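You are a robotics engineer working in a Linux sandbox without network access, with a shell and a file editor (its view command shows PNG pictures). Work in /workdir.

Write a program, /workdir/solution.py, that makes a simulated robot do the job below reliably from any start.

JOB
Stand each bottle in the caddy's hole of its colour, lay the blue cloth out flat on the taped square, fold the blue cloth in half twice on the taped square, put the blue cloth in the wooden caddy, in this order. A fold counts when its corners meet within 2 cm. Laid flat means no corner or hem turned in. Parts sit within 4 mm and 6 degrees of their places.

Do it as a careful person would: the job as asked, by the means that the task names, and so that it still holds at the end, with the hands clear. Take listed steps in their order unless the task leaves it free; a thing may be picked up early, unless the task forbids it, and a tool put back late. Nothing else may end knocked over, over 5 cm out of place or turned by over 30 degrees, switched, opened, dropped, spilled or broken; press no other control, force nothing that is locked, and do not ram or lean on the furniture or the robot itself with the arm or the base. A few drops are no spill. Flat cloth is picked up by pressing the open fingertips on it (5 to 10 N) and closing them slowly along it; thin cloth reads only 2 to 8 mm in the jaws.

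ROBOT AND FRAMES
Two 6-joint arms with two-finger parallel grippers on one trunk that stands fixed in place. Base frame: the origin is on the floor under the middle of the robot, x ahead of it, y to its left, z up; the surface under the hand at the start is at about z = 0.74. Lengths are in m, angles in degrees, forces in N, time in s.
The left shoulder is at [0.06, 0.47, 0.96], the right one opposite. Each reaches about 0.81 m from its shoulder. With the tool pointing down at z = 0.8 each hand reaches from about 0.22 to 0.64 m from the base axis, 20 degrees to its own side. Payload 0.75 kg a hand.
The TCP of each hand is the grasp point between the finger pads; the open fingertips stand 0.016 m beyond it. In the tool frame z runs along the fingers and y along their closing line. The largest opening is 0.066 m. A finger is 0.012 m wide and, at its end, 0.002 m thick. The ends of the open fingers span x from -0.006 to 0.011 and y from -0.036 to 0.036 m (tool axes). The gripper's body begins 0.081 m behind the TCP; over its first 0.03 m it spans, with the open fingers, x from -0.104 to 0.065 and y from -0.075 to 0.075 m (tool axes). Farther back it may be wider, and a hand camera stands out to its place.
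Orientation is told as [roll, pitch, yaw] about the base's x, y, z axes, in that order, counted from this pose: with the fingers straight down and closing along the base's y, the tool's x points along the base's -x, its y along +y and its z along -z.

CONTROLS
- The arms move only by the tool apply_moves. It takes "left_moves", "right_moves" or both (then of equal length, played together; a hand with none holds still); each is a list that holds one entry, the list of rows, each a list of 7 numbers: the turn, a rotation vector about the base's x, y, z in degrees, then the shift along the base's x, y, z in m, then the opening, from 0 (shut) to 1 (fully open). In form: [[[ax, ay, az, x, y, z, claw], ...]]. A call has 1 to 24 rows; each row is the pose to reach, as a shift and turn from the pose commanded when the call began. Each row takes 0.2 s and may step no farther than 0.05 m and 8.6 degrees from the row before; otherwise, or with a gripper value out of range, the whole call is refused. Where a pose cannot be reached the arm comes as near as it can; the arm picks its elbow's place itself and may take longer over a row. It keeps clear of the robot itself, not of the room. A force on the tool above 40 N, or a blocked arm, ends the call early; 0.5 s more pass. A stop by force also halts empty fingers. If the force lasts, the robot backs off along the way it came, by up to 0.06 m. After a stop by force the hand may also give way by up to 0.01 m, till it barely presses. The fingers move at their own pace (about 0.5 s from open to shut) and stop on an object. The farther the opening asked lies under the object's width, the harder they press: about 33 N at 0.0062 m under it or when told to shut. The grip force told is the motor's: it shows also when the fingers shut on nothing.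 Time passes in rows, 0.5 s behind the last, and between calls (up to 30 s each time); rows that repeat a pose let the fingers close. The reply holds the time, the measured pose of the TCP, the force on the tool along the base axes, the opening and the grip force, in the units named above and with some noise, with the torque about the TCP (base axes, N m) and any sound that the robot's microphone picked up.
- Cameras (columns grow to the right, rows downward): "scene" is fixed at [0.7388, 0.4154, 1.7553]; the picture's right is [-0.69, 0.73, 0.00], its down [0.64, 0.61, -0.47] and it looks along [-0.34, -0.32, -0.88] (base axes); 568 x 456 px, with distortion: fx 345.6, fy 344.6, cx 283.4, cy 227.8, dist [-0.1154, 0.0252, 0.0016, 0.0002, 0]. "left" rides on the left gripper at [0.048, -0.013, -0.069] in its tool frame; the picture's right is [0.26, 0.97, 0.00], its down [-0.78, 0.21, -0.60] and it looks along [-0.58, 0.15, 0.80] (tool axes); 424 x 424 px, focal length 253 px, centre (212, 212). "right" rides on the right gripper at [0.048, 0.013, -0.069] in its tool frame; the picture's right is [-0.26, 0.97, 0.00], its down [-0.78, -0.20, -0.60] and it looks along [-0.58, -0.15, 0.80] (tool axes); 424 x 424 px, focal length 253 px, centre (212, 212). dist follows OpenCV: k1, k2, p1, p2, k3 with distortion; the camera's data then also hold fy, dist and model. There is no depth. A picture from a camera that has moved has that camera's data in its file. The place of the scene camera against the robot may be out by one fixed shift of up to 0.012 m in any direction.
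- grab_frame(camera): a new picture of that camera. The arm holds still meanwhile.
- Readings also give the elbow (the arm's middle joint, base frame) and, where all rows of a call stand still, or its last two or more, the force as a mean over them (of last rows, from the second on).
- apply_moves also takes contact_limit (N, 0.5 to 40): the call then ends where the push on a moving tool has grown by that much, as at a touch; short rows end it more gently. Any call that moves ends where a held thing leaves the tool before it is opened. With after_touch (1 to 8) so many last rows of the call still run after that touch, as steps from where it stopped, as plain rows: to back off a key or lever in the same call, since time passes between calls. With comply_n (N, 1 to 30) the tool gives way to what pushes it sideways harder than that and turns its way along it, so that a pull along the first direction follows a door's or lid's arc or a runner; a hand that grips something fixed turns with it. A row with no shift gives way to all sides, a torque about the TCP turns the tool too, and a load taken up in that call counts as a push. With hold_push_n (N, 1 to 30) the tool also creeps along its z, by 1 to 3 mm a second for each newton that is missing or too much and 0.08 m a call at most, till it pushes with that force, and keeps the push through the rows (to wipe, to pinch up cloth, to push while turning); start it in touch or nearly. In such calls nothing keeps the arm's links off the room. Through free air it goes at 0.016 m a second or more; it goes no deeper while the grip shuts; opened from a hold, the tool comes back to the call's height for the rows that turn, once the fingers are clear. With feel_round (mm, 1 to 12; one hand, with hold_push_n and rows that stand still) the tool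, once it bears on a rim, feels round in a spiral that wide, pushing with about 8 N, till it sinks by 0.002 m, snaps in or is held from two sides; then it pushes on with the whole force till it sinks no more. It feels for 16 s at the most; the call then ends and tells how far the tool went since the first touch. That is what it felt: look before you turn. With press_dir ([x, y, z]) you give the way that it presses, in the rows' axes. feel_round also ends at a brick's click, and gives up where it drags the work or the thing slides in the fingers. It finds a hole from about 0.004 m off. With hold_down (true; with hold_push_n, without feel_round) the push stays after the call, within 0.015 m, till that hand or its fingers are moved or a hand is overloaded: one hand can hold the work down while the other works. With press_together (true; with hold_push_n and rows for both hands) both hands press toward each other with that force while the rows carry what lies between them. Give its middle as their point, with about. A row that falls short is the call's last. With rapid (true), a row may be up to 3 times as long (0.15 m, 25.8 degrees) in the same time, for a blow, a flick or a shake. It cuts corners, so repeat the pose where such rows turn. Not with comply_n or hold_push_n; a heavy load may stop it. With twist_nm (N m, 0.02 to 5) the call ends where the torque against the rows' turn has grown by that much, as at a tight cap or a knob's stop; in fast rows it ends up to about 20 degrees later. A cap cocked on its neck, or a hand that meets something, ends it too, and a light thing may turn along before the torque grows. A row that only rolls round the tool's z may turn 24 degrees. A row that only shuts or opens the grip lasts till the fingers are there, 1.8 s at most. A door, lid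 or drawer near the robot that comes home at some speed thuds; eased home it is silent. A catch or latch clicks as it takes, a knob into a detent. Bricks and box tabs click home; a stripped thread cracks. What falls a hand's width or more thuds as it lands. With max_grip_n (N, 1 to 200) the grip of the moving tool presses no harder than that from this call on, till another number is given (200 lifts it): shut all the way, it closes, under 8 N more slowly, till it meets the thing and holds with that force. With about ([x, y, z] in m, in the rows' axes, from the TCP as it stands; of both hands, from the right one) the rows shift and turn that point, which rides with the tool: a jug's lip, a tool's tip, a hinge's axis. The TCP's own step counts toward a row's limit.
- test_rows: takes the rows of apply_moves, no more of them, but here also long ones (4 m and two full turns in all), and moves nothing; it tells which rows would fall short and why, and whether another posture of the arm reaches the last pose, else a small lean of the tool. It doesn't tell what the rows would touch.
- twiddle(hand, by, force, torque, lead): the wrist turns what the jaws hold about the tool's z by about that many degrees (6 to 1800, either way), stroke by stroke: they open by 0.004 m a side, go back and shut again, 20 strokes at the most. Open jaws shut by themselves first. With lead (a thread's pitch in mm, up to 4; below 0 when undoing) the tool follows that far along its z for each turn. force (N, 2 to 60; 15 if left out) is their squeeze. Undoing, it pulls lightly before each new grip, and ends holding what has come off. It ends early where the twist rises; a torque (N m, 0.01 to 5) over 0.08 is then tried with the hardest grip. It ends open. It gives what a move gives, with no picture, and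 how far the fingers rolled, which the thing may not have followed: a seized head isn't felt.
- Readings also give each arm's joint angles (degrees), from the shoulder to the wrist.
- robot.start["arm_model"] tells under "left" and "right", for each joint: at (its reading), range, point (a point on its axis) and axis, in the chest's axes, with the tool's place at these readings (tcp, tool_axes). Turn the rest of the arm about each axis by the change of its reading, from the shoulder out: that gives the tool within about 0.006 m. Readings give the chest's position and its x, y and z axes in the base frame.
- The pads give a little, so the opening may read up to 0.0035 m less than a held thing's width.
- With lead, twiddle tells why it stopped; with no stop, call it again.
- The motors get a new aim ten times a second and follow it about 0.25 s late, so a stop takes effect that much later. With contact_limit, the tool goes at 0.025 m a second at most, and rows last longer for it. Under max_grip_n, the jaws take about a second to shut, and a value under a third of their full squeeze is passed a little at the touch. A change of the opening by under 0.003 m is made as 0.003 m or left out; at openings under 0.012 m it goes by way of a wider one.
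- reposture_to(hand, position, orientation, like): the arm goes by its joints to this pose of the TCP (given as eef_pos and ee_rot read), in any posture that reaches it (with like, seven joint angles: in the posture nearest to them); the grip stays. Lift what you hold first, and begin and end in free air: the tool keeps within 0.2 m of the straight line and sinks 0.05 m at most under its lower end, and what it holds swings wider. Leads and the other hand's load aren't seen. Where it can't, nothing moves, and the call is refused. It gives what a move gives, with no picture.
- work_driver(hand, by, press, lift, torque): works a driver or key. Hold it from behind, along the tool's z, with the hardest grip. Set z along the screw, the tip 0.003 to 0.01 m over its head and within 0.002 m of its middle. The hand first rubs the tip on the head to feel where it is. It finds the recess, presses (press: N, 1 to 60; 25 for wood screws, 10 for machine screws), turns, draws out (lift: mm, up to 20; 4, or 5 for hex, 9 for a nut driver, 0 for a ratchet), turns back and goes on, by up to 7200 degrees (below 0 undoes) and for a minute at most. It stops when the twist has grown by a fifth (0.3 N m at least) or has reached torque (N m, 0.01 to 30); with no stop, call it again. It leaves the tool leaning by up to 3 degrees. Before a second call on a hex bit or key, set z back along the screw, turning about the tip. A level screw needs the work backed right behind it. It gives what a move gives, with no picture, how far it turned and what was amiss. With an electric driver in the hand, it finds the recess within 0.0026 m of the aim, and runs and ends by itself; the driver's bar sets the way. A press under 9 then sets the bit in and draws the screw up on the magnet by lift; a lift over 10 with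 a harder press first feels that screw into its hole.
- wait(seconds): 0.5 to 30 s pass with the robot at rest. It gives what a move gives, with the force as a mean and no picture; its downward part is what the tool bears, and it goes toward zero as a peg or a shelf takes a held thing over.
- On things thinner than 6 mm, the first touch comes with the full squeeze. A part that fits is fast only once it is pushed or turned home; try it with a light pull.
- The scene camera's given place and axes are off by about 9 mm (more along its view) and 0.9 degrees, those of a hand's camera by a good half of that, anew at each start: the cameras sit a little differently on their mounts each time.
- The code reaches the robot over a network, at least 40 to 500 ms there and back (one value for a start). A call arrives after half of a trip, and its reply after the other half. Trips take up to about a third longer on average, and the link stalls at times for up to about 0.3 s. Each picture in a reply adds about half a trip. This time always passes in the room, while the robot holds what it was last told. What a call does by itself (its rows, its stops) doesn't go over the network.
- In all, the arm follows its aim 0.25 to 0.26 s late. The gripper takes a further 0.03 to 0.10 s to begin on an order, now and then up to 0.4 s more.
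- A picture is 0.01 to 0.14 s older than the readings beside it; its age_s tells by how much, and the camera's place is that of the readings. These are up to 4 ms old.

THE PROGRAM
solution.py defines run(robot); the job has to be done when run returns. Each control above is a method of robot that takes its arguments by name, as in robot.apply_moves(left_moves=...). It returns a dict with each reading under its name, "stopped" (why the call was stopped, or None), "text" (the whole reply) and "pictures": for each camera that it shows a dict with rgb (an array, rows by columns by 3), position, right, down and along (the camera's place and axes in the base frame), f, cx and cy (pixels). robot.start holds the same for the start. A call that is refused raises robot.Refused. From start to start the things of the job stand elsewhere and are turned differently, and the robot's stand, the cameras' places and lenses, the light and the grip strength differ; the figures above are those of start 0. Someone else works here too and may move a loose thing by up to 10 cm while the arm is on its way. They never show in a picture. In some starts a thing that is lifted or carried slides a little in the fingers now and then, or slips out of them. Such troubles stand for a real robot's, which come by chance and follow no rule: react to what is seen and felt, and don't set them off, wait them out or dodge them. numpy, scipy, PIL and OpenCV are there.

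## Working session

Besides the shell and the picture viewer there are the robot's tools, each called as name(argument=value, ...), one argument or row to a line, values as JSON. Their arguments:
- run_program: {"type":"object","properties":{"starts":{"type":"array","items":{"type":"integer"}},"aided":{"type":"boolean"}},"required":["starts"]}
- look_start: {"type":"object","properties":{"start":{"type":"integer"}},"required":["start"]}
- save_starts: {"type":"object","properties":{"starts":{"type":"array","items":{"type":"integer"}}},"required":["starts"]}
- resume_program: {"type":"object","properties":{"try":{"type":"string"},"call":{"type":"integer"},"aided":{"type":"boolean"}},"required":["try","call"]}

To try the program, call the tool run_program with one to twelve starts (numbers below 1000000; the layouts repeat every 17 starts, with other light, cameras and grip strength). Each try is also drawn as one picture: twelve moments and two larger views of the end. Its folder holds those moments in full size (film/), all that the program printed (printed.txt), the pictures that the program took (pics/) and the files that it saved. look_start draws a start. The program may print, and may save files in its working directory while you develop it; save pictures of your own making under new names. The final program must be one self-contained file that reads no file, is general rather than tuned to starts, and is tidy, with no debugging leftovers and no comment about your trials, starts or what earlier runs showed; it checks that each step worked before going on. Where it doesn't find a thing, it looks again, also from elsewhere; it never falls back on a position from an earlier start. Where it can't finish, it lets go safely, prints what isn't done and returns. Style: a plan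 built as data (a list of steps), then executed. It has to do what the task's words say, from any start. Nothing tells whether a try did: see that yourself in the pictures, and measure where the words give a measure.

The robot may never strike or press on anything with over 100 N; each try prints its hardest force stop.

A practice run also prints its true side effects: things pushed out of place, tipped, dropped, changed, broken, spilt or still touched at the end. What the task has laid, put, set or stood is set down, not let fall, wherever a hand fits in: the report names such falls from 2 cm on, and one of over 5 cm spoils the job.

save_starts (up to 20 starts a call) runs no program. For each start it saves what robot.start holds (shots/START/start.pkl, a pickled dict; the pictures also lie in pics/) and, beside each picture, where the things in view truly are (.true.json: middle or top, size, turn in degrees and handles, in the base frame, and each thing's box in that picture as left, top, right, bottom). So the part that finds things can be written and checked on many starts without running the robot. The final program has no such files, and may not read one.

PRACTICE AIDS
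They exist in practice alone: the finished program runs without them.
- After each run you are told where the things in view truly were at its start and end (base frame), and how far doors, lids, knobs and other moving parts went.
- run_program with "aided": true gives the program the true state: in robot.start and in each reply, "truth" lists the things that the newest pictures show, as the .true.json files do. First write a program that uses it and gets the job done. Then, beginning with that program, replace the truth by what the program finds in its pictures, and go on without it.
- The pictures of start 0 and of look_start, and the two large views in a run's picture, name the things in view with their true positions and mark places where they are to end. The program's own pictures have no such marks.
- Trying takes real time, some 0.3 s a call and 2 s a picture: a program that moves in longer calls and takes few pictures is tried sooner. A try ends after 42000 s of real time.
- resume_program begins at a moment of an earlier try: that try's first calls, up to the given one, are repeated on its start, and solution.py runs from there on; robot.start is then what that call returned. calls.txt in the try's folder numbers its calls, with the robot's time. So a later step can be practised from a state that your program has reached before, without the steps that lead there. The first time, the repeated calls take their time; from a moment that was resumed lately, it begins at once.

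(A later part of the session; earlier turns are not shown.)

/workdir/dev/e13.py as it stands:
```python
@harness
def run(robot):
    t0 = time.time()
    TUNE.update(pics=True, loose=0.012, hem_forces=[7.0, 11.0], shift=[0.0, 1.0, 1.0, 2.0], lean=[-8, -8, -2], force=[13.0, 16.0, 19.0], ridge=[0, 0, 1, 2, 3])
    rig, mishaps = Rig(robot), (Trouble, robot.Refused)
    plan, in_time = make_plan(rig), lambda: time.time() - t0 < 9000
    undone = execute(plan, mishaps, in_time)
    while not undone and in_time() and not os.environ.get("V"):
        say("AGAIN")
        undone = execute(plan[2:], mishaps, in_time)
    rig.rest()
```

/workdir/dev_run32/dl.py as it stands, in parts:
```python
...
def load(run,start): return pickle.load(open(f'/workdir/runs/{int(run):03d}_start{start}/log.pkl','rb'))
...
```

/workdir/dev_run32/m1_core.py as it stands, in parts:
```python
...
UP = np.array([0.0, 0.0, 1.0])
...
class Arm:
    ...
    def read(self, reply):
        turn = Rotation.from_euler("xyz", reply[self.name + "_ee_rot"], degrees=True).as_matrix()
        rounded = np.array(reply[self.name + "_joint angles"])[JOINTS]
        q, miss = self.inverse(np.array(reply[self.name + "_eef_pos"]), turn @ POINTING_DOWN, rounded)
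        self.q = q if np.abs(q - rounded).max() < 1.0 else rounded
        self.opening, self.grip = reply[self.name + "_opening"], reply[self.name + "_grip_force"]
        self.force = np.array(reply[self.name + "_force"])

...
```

View /workdir/tmp/sheet.png

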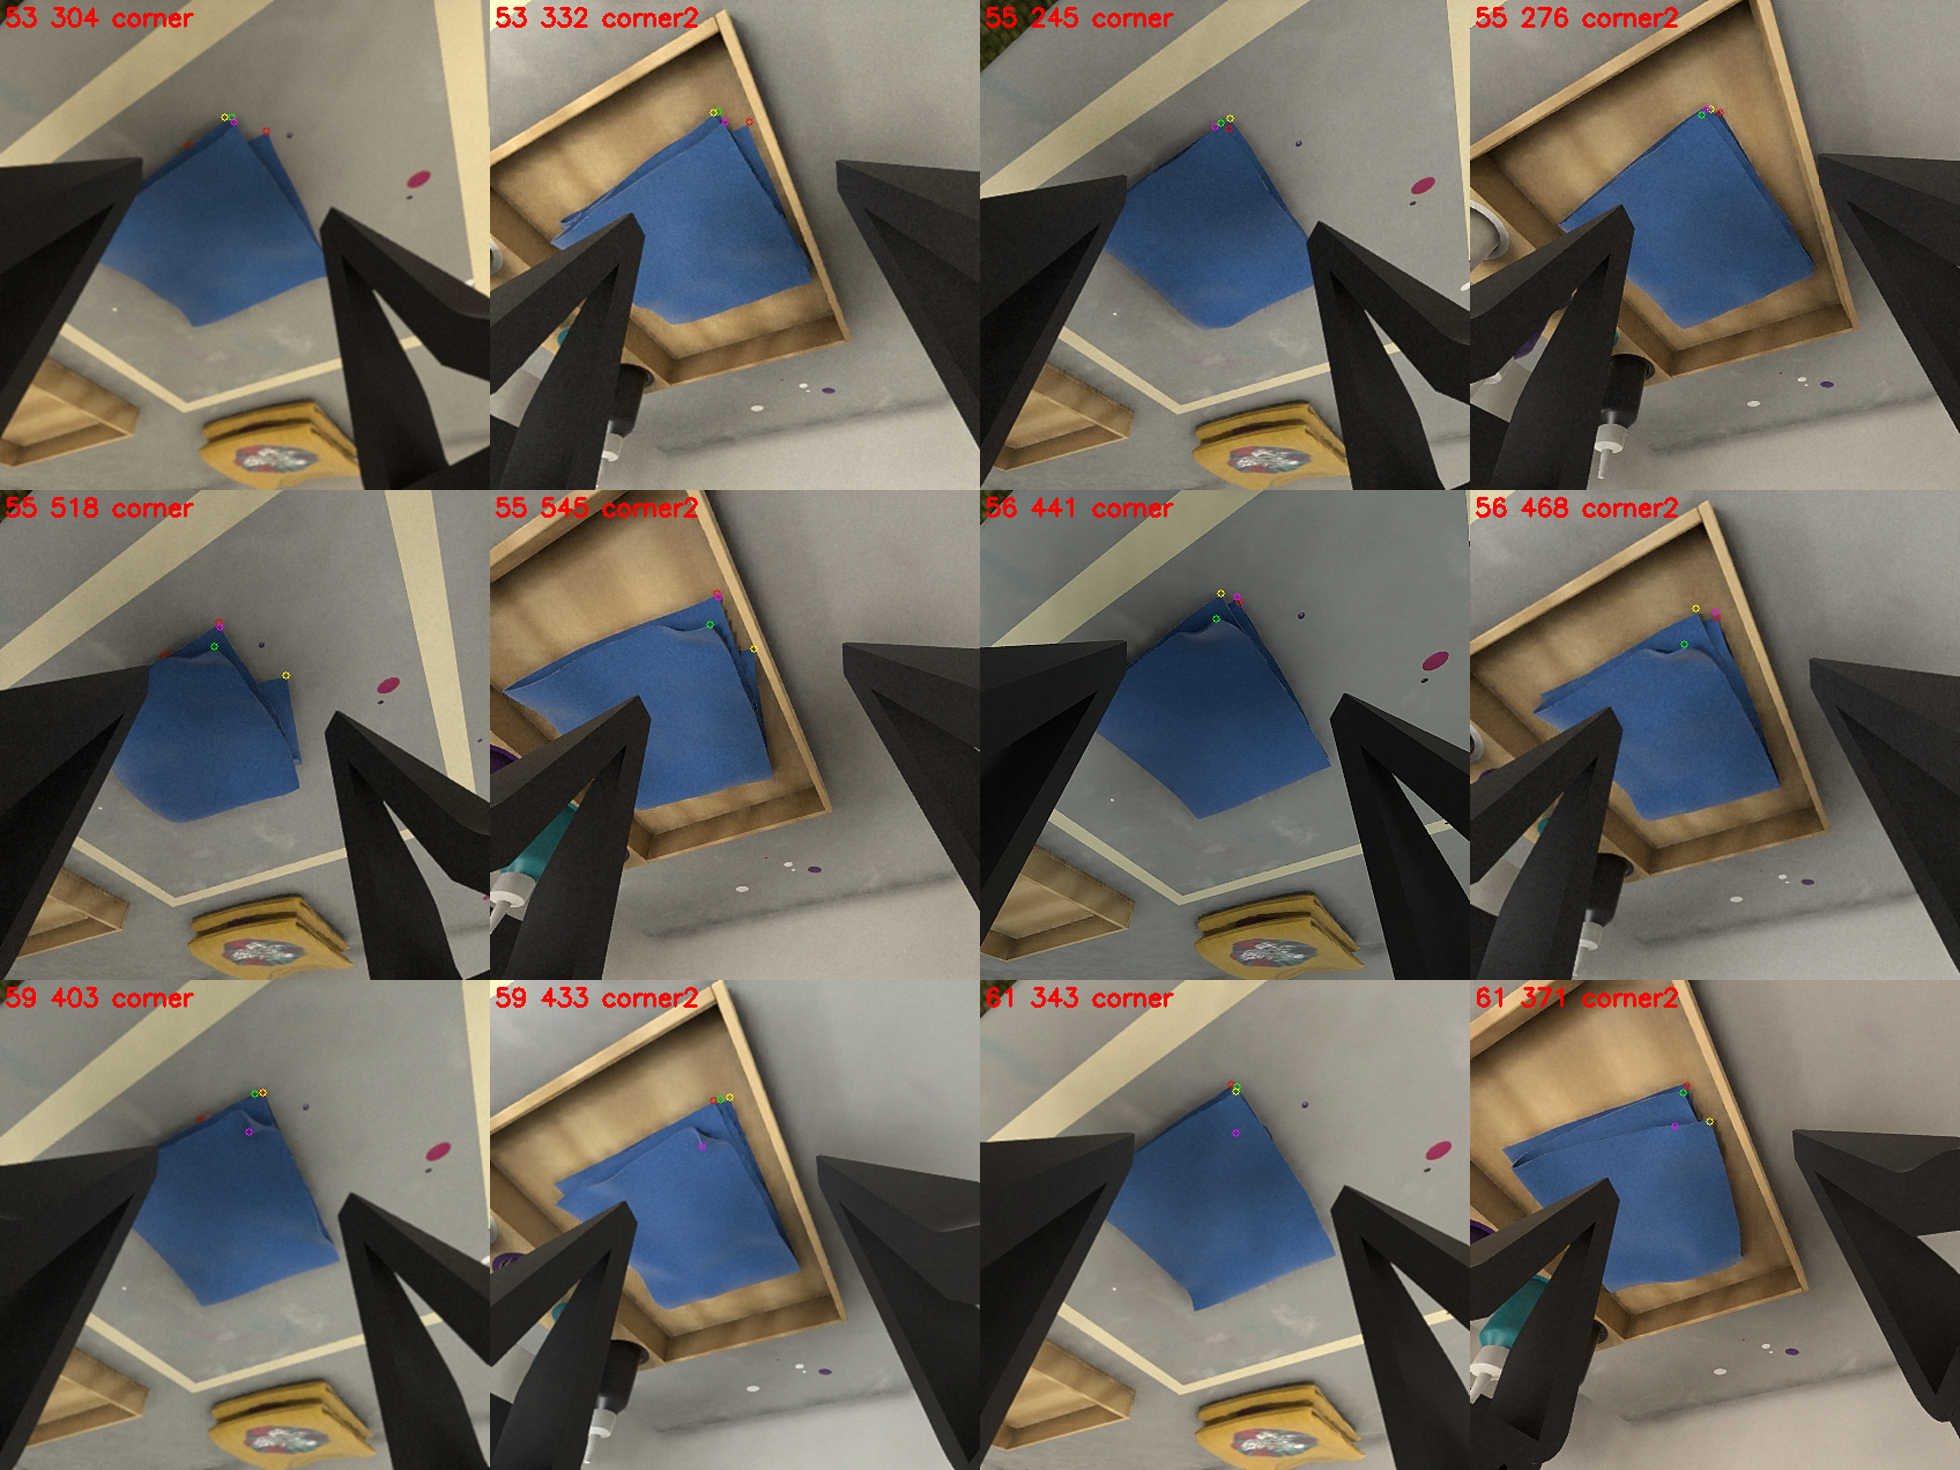

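```bash
cd /workdir/dev; cat > t71.py <<'E'
"""timeline of pinches near each own corner and the corner's defect in flat surveys"""
import sys,re,glob,ast,numpy as np
def C(l): return np.array(ast.literal_eval(re.search(r'\[\[.*?\]\]',l).group(0)),float)
for f in sorted(glob.glob(f'/workdir/runs/{sys.argv[1]}_start*/out.txt')):
    T=[[] for _ in range(4)]; kind=''
    for l in open(f):
        if 'SPREAD' in l: kind='h' if 'SPREAD 16' in l else 'H'
        for k,c in (('OPEN UP','t'),('FETCH','f'),('FOLD 1','F'),('FOLD 2','F'),('STOW','F')):
            if k in l: kind=c
        if 'FOLD 1' in l:
            for t in T: t.append('|')
        if ' hold ' in l and 'corners at [' in l and kind in 'hHtf':
            d=ast.literal_eval(l.split('corners at ')[1]); 
            for i in range(4):
                s=f'{kind}{d[i]}'
                if d[i]<55 and not (kind=='t' and T[i] and T[i][-1][0]=='t' and abs(int(T[i][-1][1:])-d[i])<4): T[i].append(s)
        if 'SURVEY' in l and float(l.split('open ')[1].split()[0])>0.96:
            c=C(l); s,sk,g=ast.literal_eval(l.split('area')[1].split(None,1)[1]); m=c.mean(0)
            box=np.argsort((np.degrees(np.arctan2(c[:,1]-m[1],c[:,0]-m[0]))+180)%360)
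            face='+' if np.cross(c[1]-c[0],c[2]-c[1])[2]>0 else '-'
            for j,i in enumerate(box): T[i].append(f'({face}{g[j]},{int(c[i,2])})')
    print(f.split('/')[-2])
    for t in T: print('   ',' '.join(t))
E
python3 t71.py 033
```

```text
033_start52
    f25 (+6,1) H24 (-4,6) | t35 h6 (-8,15) (+6,1) (-8,9) (-5,8) H43 (+4,6) (-4,4) | t17
    t5 (+11,1) (-10,10) | (-15,11) H24 (+18,9) (-15,11) (-15,8) H31 (+10,1) (-8,6) |
    f54 (+15,1) (-9,1) | t2 h42 (-3,7) H37 (+7,1) h7 (-7,2) (-6,2) (+4,8) h21 (-6,2) |
    (+10,11) H32 (-10,1) | h36 (-31,5) (+28,13) h14 (-19,1) (-19,1) (+20,12) h20 (-18,1) |
033_start53
    f43 t15 (-5,1) | t27 t15 (-13,13) | t28 t2 t54 t14
    t39 t3 (-13,1) | t27 t53 (-9,1) |
    t30 t20 (-3,5) | t3 t19 (-6,1) |
    t21 (-9,1) | t4 (-11,1) | t1 t21 t25
033_start54
    f27 t18 (+7,1) h21 (-4,3) | t18 (+2,1) (+3,1) (+3,1) (-5,2) h13 (+4,11) H44 (+6,4) (-5,8) h16 t17 h17 h5 (+6,1)
    (+7,1) h7 (-16,14) | h27 (+13,1) (+15,1) h13 (+18,1) (-17,15) t16 h3 (+20,1) H26 (+21,1) (-24,14) h4 h17 h43 (+24,2)
    t19 h16 (+5,1) (-5,1) | t17 t21 h21 (+5,1) (+5,2) h27 (+6,6) h20 (-5,4) h26 (+5,7) (+5,7) h19 (-5,4) t14 h21 (+4,6)
    h12 (+18,12) (-9,1) | h25 (+22,13) (+18,13) (+18,13) h8 (-25,1) h35 t49 t36 (+22,15) (+17,15) h19 (-21,1) h25 (+16,12)
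033_start55
    f29 (+4,1) | t35 h13 (-3,2) (+5,1) h21 (-4,3) (+5,1) H33 (-4,6) | t17
    t13 (+6,1) | t19 (-18,17) H35 (+18,1) (-20,18) h29 (+20,2) (-17,16) | t51 t47 h54
    f18 h12 (+7,8) | (-4,6) H38 (+5,2) (-5,7) h15 (+5,4) (-5,7) | t33 t22 h25
    t21 h21 (+5,2) | t13 h19 (-11,1) (+8,2) h10 (-11,1) (+8,7) H34 (-7,1) | t2 h8
033_start56
    f21 t18 (+6,1) (+9,1) (+7,1) (+8,1) h23 (-7,1) | t39 (+6,1) | h20 (+9,1) h22 (+5,1) H26 (+9,1) |
    t18 (+25,24) (+22,24) (+21,23) (+21,23) h36 (-8,1) | (+13,19) | t35 t42 t50 h40 (+19,25) h16 (+13,19) H38 (+9,17) |
    H35 (+5,12) h16 (+3,3) H38 (+6,4) H37 (+4,6) (-5,1) | h17 (+7,2) | t47 (+10,10) h32 (+5,6) (+5,6) |
    t19 H26 (+15,9) h15 (+13,4) H30 (+8,3) H26 (+9,1) (-9,10) | t22 h23 (+12,1) | t43 t22 t18 (+10,1) h5 (+16,1) (+15,1) |
033_start57
    f17 t28 h21 (+4,11) | t33 h7 (+10,17) (-6,1) | (-8,1) h14 (+11,2) |
    (+11,4) | h11 (+17,8) (-8,2) | h17 (-9,9) H19 h21 (+12,14) |
    t15 (+5,1) | (+7,1) H33 (-7,2) | t38 h21 (-5,1) H29 (+6,1) |
    h4 (+8,1) | t22 (+14,1) H24 (-16,12) | t25 (-19,18) (+8,1) |
033_start58
    f16 t18 h22 (-8,10) H35 (+9,2) (-9,12) |
    h33 h17 (-4,5) (+3,1) H36 (-9,11) |
    t17 h3 (-9,12) (+10,1) H27 (-6,9) |
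    h25 (-16,11) H23 (+22,20) (-14,1) |
033_start59
    f32 t18 (+6,2) | t23 (+4,1) | t33 t23 (-8,2) |
    t21 h15 (+7,1) | t24 t20 t2 (+12,1) | t34 t17 (-9,11) |
    t2 h15 (+4,1) | (+4,1) | t32 (-6,8) | t48
    t3 (+11,12) | t25 (+13,14) | t12 t7 t3 (-8,1) | t22
033_start60
    f29 t9 H32 (-4,4) | h15 (+6,6) | H37 (+6,1) | t5
    h52 (-6,1) | t2 h4 (+14,10) | t19 H26 (+14,18) | t26
    f48 t49 t43 (-7,1) | t36 (+7,1) | t3 h24 h44 h42 (+5,6) | t16
    H40 (-7,1) | t18 (+4,1) | t43 (+7,1) | t20
033_start61
    f14 t15 t26 H42 (-6,1) | t54 t4 t20 h25 (-4,4) (+6,1) (-6,4)
    t43 t39 t51 H26 (-10,13) | t28 H11 H14 (-20,12) H19 (+35,20) (-16,12)
    f47 t17 t2 (-8,1) | t26 t20 t25 H40 H44 (-6,1) H39 (+4,8) H37 (-12,1)
    t21 t16 (-13,1) | t17 t24 t20 h33 (-22,1) (+23,17) H16 (-17,1)
033_start62
    f29 t21 t15 t19 t31 h15 (+7,1) (-4,3) h4 t47 t3 (+4,2) | h7 (+3,1) H27 (+5,2) h20 (-8,4) |
    f24 h12 (+19,1) (-19,11) h19 t32 t2 (+6,1) | (+9,1) H34 (+9,1) h18 (-11,15) |
    f45 t21 t17 t23 (+3,1) h13 (-4,5) t25 t40 h18 (+8,5) | t10 (+6,1) h22 (+4,3) (-6,3) |
    t40 t33 h35 (+9,10) h22 (-16,1) t51 h33 (+15,15) | h6 (+18,10) h2 (+17,10) (-11,1) |
033_start63
    f31 t21 h17 (+6,5) H35 (+10,1) | t50 t20 t24 t19 t26 t13 t9
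    h41 (+13,1) H13 (+10,1) | h26 t3 h43
    t18 (+4,1) H41 (+4,1) | h16 t18 h35
    h24 (+24,1) H21 (+13,1) | t28 h36 h43 h43 h43 t18 h40
```

```bash
cd /workdir/dev; cat > t72.py <<'E'
"""stow: layers' corner offsets (toward spine, toward hems, z) against their mean, before, at the pinch, hanging and in the tray"""
import sys,re,glob,ast,pickle,numpy as np
from scipy.spatial.distance import cdist
np.set_printoptions(suppress=True,linewidth=200)
for run in sys.argv[1:]:
  for f in sorted(glob.glob(f'/workdir/runs/{run}_start*/out.txt')):
    L=open(f).read().split('\n'); log=None
    for i,l in enumerate(L):
        if not l.endswith('STOW') and 'STOW ' not in l: continue
        f1=max((j for j in range(i) if 'FOLD 1' in L[j]),default=None)
        if f1 is None or L[f1].strip().endswith('P'): continue
        log=log or pickle.load(open(f.replace('out.txt','log.pkl'),'rb'))
        n=int(l[1:].split()[0]); C=lambda e: (np.array(e['truth']['blue cloth']['own_corners'])-e['origin']-[0,0,0.74])*1000
        A=C([e for e in log if e['n']<=int(L[f1][1:].split()[0])][-1])
        near=np.argsort(A[:,0])[:2]; far=np.argsort(A[:,0])[2:]
        near=near[np.argsort(-A[near,1])]; far=far[np.argsort(-A[far,1])]
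        order=[near[0],far[0],far[1],near[1]]
        op=[x.split(' op')[1].split()[0] for x in L[i:i+30] if ' shut ' in x][:1]
        print(f.split('/')[-2].replace('_start',':'),n,l.split('STOW')[1],op)
        for tag,turn in (('hover',0),('up',0),('hangr',1),('end',1)):
            es=[e for e in log if n<e['n']<n+45 and e['tag']==tag]
            if not es: continue
            B=C(es[0])[order]; D=B-[*B[:,:2].mean(0),0]
            x,y=(-D[:,1],D[:,0]) if turn else (D[:,0],D[:,1])
            print('    ',tag.ljust(6),'x',x.round().astype(int),'y',y.round().astype(int),'z',D[:,2].astype(int),'%d/%d'%(cdist(B[:,:2],B[:,:2]).max(),cdist(B,B).max()))
E
python3 t72.py 033 028
```

```text
033:53 302  ['7.6']
     hover  x [13 -4 -6 -2] y [11 -3 -6 -2] z [1 1 2 5] 25/25
     up     x [12 -4 -5 -2] y [13 -4 -7 -2] z [1 1 2 5] 26/26
     hangr  x [14 -5 -7 -2] y [10 -3 -5 -2] z [1 1 2 5] 25/25
     end    x [ 8 -4 -5  1] y [10 -3 -5 -1] z [ 6  6  9 11] 19/20
033:55 243  ['7.7']
     hover  x [ 4 -1 -1 -2] y [ 1 -5  5 -1] z [1 2 3 5] 10/10
     up     x [ 3 -1 -2 -1] y [ 4 -4  2 -2] z [1 2 3 5] 8/9
     hangr  x [ 4 -2  0 -2] y [ 3 -4  3 -3] z [1 2 3 4] 9/9
     end    x [ 3 -2 -1 -1] y [ 5 -1  1 -4] z [ 6  7  8 10] 9/10
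033:55 516  ['4.1']
     hover  x [ 36 -12 -15  -8] y [17 -4 -3 -9] z [ 1  1  2 17] 54/54
     up     x [ 38 -13 -16  -7] y [14 -3 -2 -8] z [ 1  1  3 18] 56/56
     hangr  x [ 54 -14 -20 -20] y [-4  1  4 -2] z [10  1  3 17] 73/73
     end    x [ 25 -10 -12  -3] y [ 7  0  1 -7] z [ 6  6  9 24] 37/37
033:56 439  ['10.8']
     hover  x [ 4  1 -5  0] y [ 4  4 -2 -8] z [ 1  2  6 24] 12/26
     up     x [  2  -1 -10   9] y [  8   8  -2 -12] z [ 1  1  8 21] 22/30
     hangr  x [ 4  0 -9  6] y [  6   7  -2 -12] z [ 1  1  8 16] 19/24
     end    x [ 4  0 -6  2] y [  6   7  -2 -12] z [ 6  6 11 31] 19/31
033:59 401  ['8.8']
     hover  x [-1 -3 -3  8] y [  4   0   4 -10] z [ 1  1  8 21] 17/26
     up     x [-1 -4 -5  9] y [  7   3   4 -14] z [ 1  1  7 20] 23/30
     hangr  x [-1 -3 -5 10] y [  6   2   3 -12] z [ 1  1  7 19] 21/27
     end    x [-2 -3 -5 11] y [  9   4   1 -13] z [ 6  7 13 25] 25/31
033:61 341  ['4.6']
     hover  x [17 -7 -5 -4] y [-9  2  4  3] z [2 1 2 6] 26/26
     up     x [ 13 -10  -8   6] y [-10   2   4   2] z [ 2  1  2 10] 25/25
     hangr  x [ 12 -10  -9   7] y [-13   1   3   8] z [3 1 2 6] 26/26
     end    x [  7 -10  -8  12] y [-13   4   1   8] z [ 8  7  9 13] 24/24
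028:38 390  ['7.0']
     hover  x [-1 -8 -8 16] y [ -3 -10   6   6] z [ 2  3  1 12] 28/29
     up     x [ 0 -6 -7 14] y [ -3 -10   6   7] z [ 1  2  1 11] 26/27
     hangr  x [ 2 -6 -6 10] y [-3 -9  7  6] z [ 1  2  1 10] 21/23
     end    x [ 2 -5 -7 11] y [-3 -7  5  4] z [ 6  6  6 13] 19/20
028:40 297  ['2.0']
     hover  x [ 9 -8 -3  3] y [ -2 -22  14  10] z [1 1 1 4] 36/36
     up     x [  1 -14 -12  26] y [  2 -19   6  11] z [1 1 1 3] 49/50
     hangr  x [  3 -17 -12  25] y [  2 -16   8   6] z [1 1 1 4] 47/47
     end    x [  4 -14 -14  24] y [  6 -15   3   6] z [ 6  6  7 10] 42/43
028:42 229  ['11.8']
     hover  x [ 4  4 -4 -4] y [ 1 -2  2  0] z [ 1  2 10 15] 8/15
     up     x [ 1  1 -6  3] y [ 0 -2  0  2] z [ 1  2 10 15] 9/14
     hangr  x [ 0  0 -6  6] y [ 0 -3 -1  5] z [ 1  2  7 11] 13/14
     end    x [-2 -2 -6  8] y [ 0 -4 -2  6] z [ 6  7 15 18] 15/17
028:44 304  ['8.0']
     hover  x [ 7  5 -7 -6] y [-1  2 -1 -1] z [1 3 2 4] 14/14
     up     x [ 6  4 -7 -4] y [ 3  4 -3 -5] z [1 3 4 6] 14/14
     hangr  x [ 6  4 -6 -4] y [ 3  4 -3 -4] z [1 3 4 6] 13/13
     end    x [ 5  2 -4 -2] y [ 5  6 -4 -6] z [ 6  9  9 11] 13/13
028:46 329  ['3.9']
     hover  x [ 11   3 -10  -5] y [ 10   3  -2 -10] z [4 8 3 5] 25/25
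     up     x [ 8 -2 -6  0] y [ 15   7  -8 -15] z [3 9 5 6] 30/30
     hangr  x [ 6 -4 -6  2] y [ 14   9  -8 -14] z [4 7 3 5] 28/28
     end    x [-1 -2 -5  7] y [ 13  10  -8 -16] z [10 15 11 12] 30/30
028:46 524  ['10.9']
     hover  x [  1 -12  10   3] y [-2 -8  6  4] z [ 1  1  9 19] 26/27
     up     x [ -1 -13   9   6] y [-2 -8  6  4] z [ 1  1 11 20] 25/29
     hangr  x [ -1 -14   7   8] y [ -3 -10   4   9] z [ 1  1  9 12] 29/31
     end    x [ -7 -19  11  14] y [ -3 -11   6   8] z [ 6  8 16 23] 38/40
```

```bash
cd /workdir; cp -r dev dev_run33 2>/dev/null; ls; ls dev | head -150; wc -l dev/m*.py dev/e13.py dev/devlog.py
```

```text
dev
dev_run26
dev_run28
dev_run32
dev_run33
dev_run7
dev_run8
pics
runs
shots
solution.py
start0
tmp
build.py
cam.py
devlog.py
dl.py
e1.py
e10.py
e11.py
e12.py
e13.py
e14.py
e2.py
e5.py
e6.py
e7.py
e8.py
e9.py
ed.py
kin.py
lib0.py
m1_core.py
m2_see_bottles.py
m3_see_cloth.py
m4_bottles.py
m5_cloth.py
m6_plan.py
mock.py
o.sh
old
q.sh
r1.py
r10.py
r1a.py
r2.py
r3.py
r4.py
r5.py
r6.py
r7.py
rq.py
sheet.py
t1.py
t10.py
t11.py
t12.py
t13.py
t14.py
t15.py
t16.py
t17.py
t18.py
t19.py
t2.py
t20.py
t21.py
t22.py
t23.py
t24.py
t25.py
t26.py
t27.py
t28.py
t29.py
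t3.py
t30.py
t31.py
t32.py
t33.py
t34.py
t35.py
t36.py
t4.py
t40.py
t41.py
t42.py
t43.py
t44.py
t45.py
t5.py
t50.py
t51.py
t52.py
t53.py
t54.py
t55.py
t56.py
t57.py
t58.py
t59.py
t6.py
t60.py
t61.py
t62.py
t63.py
t64.py
t65.py
t66.py
t67.py
t68.py
t7.py
t70.py
t71.py
t72.py
t8.py
t9.py
x0.py
   720 dev/m1_core.py
   329 dev/m2_see_bottles.py
   123 dev/m3_see_cloth.py
   273 dev/m4_bottles.py
   565 dev/m5_cloth.py
    67 dev/m6_plan.py
    77 dev/mock.py
    11 dev/e13.py
   129 dev/devlog.py
  2294 total
```

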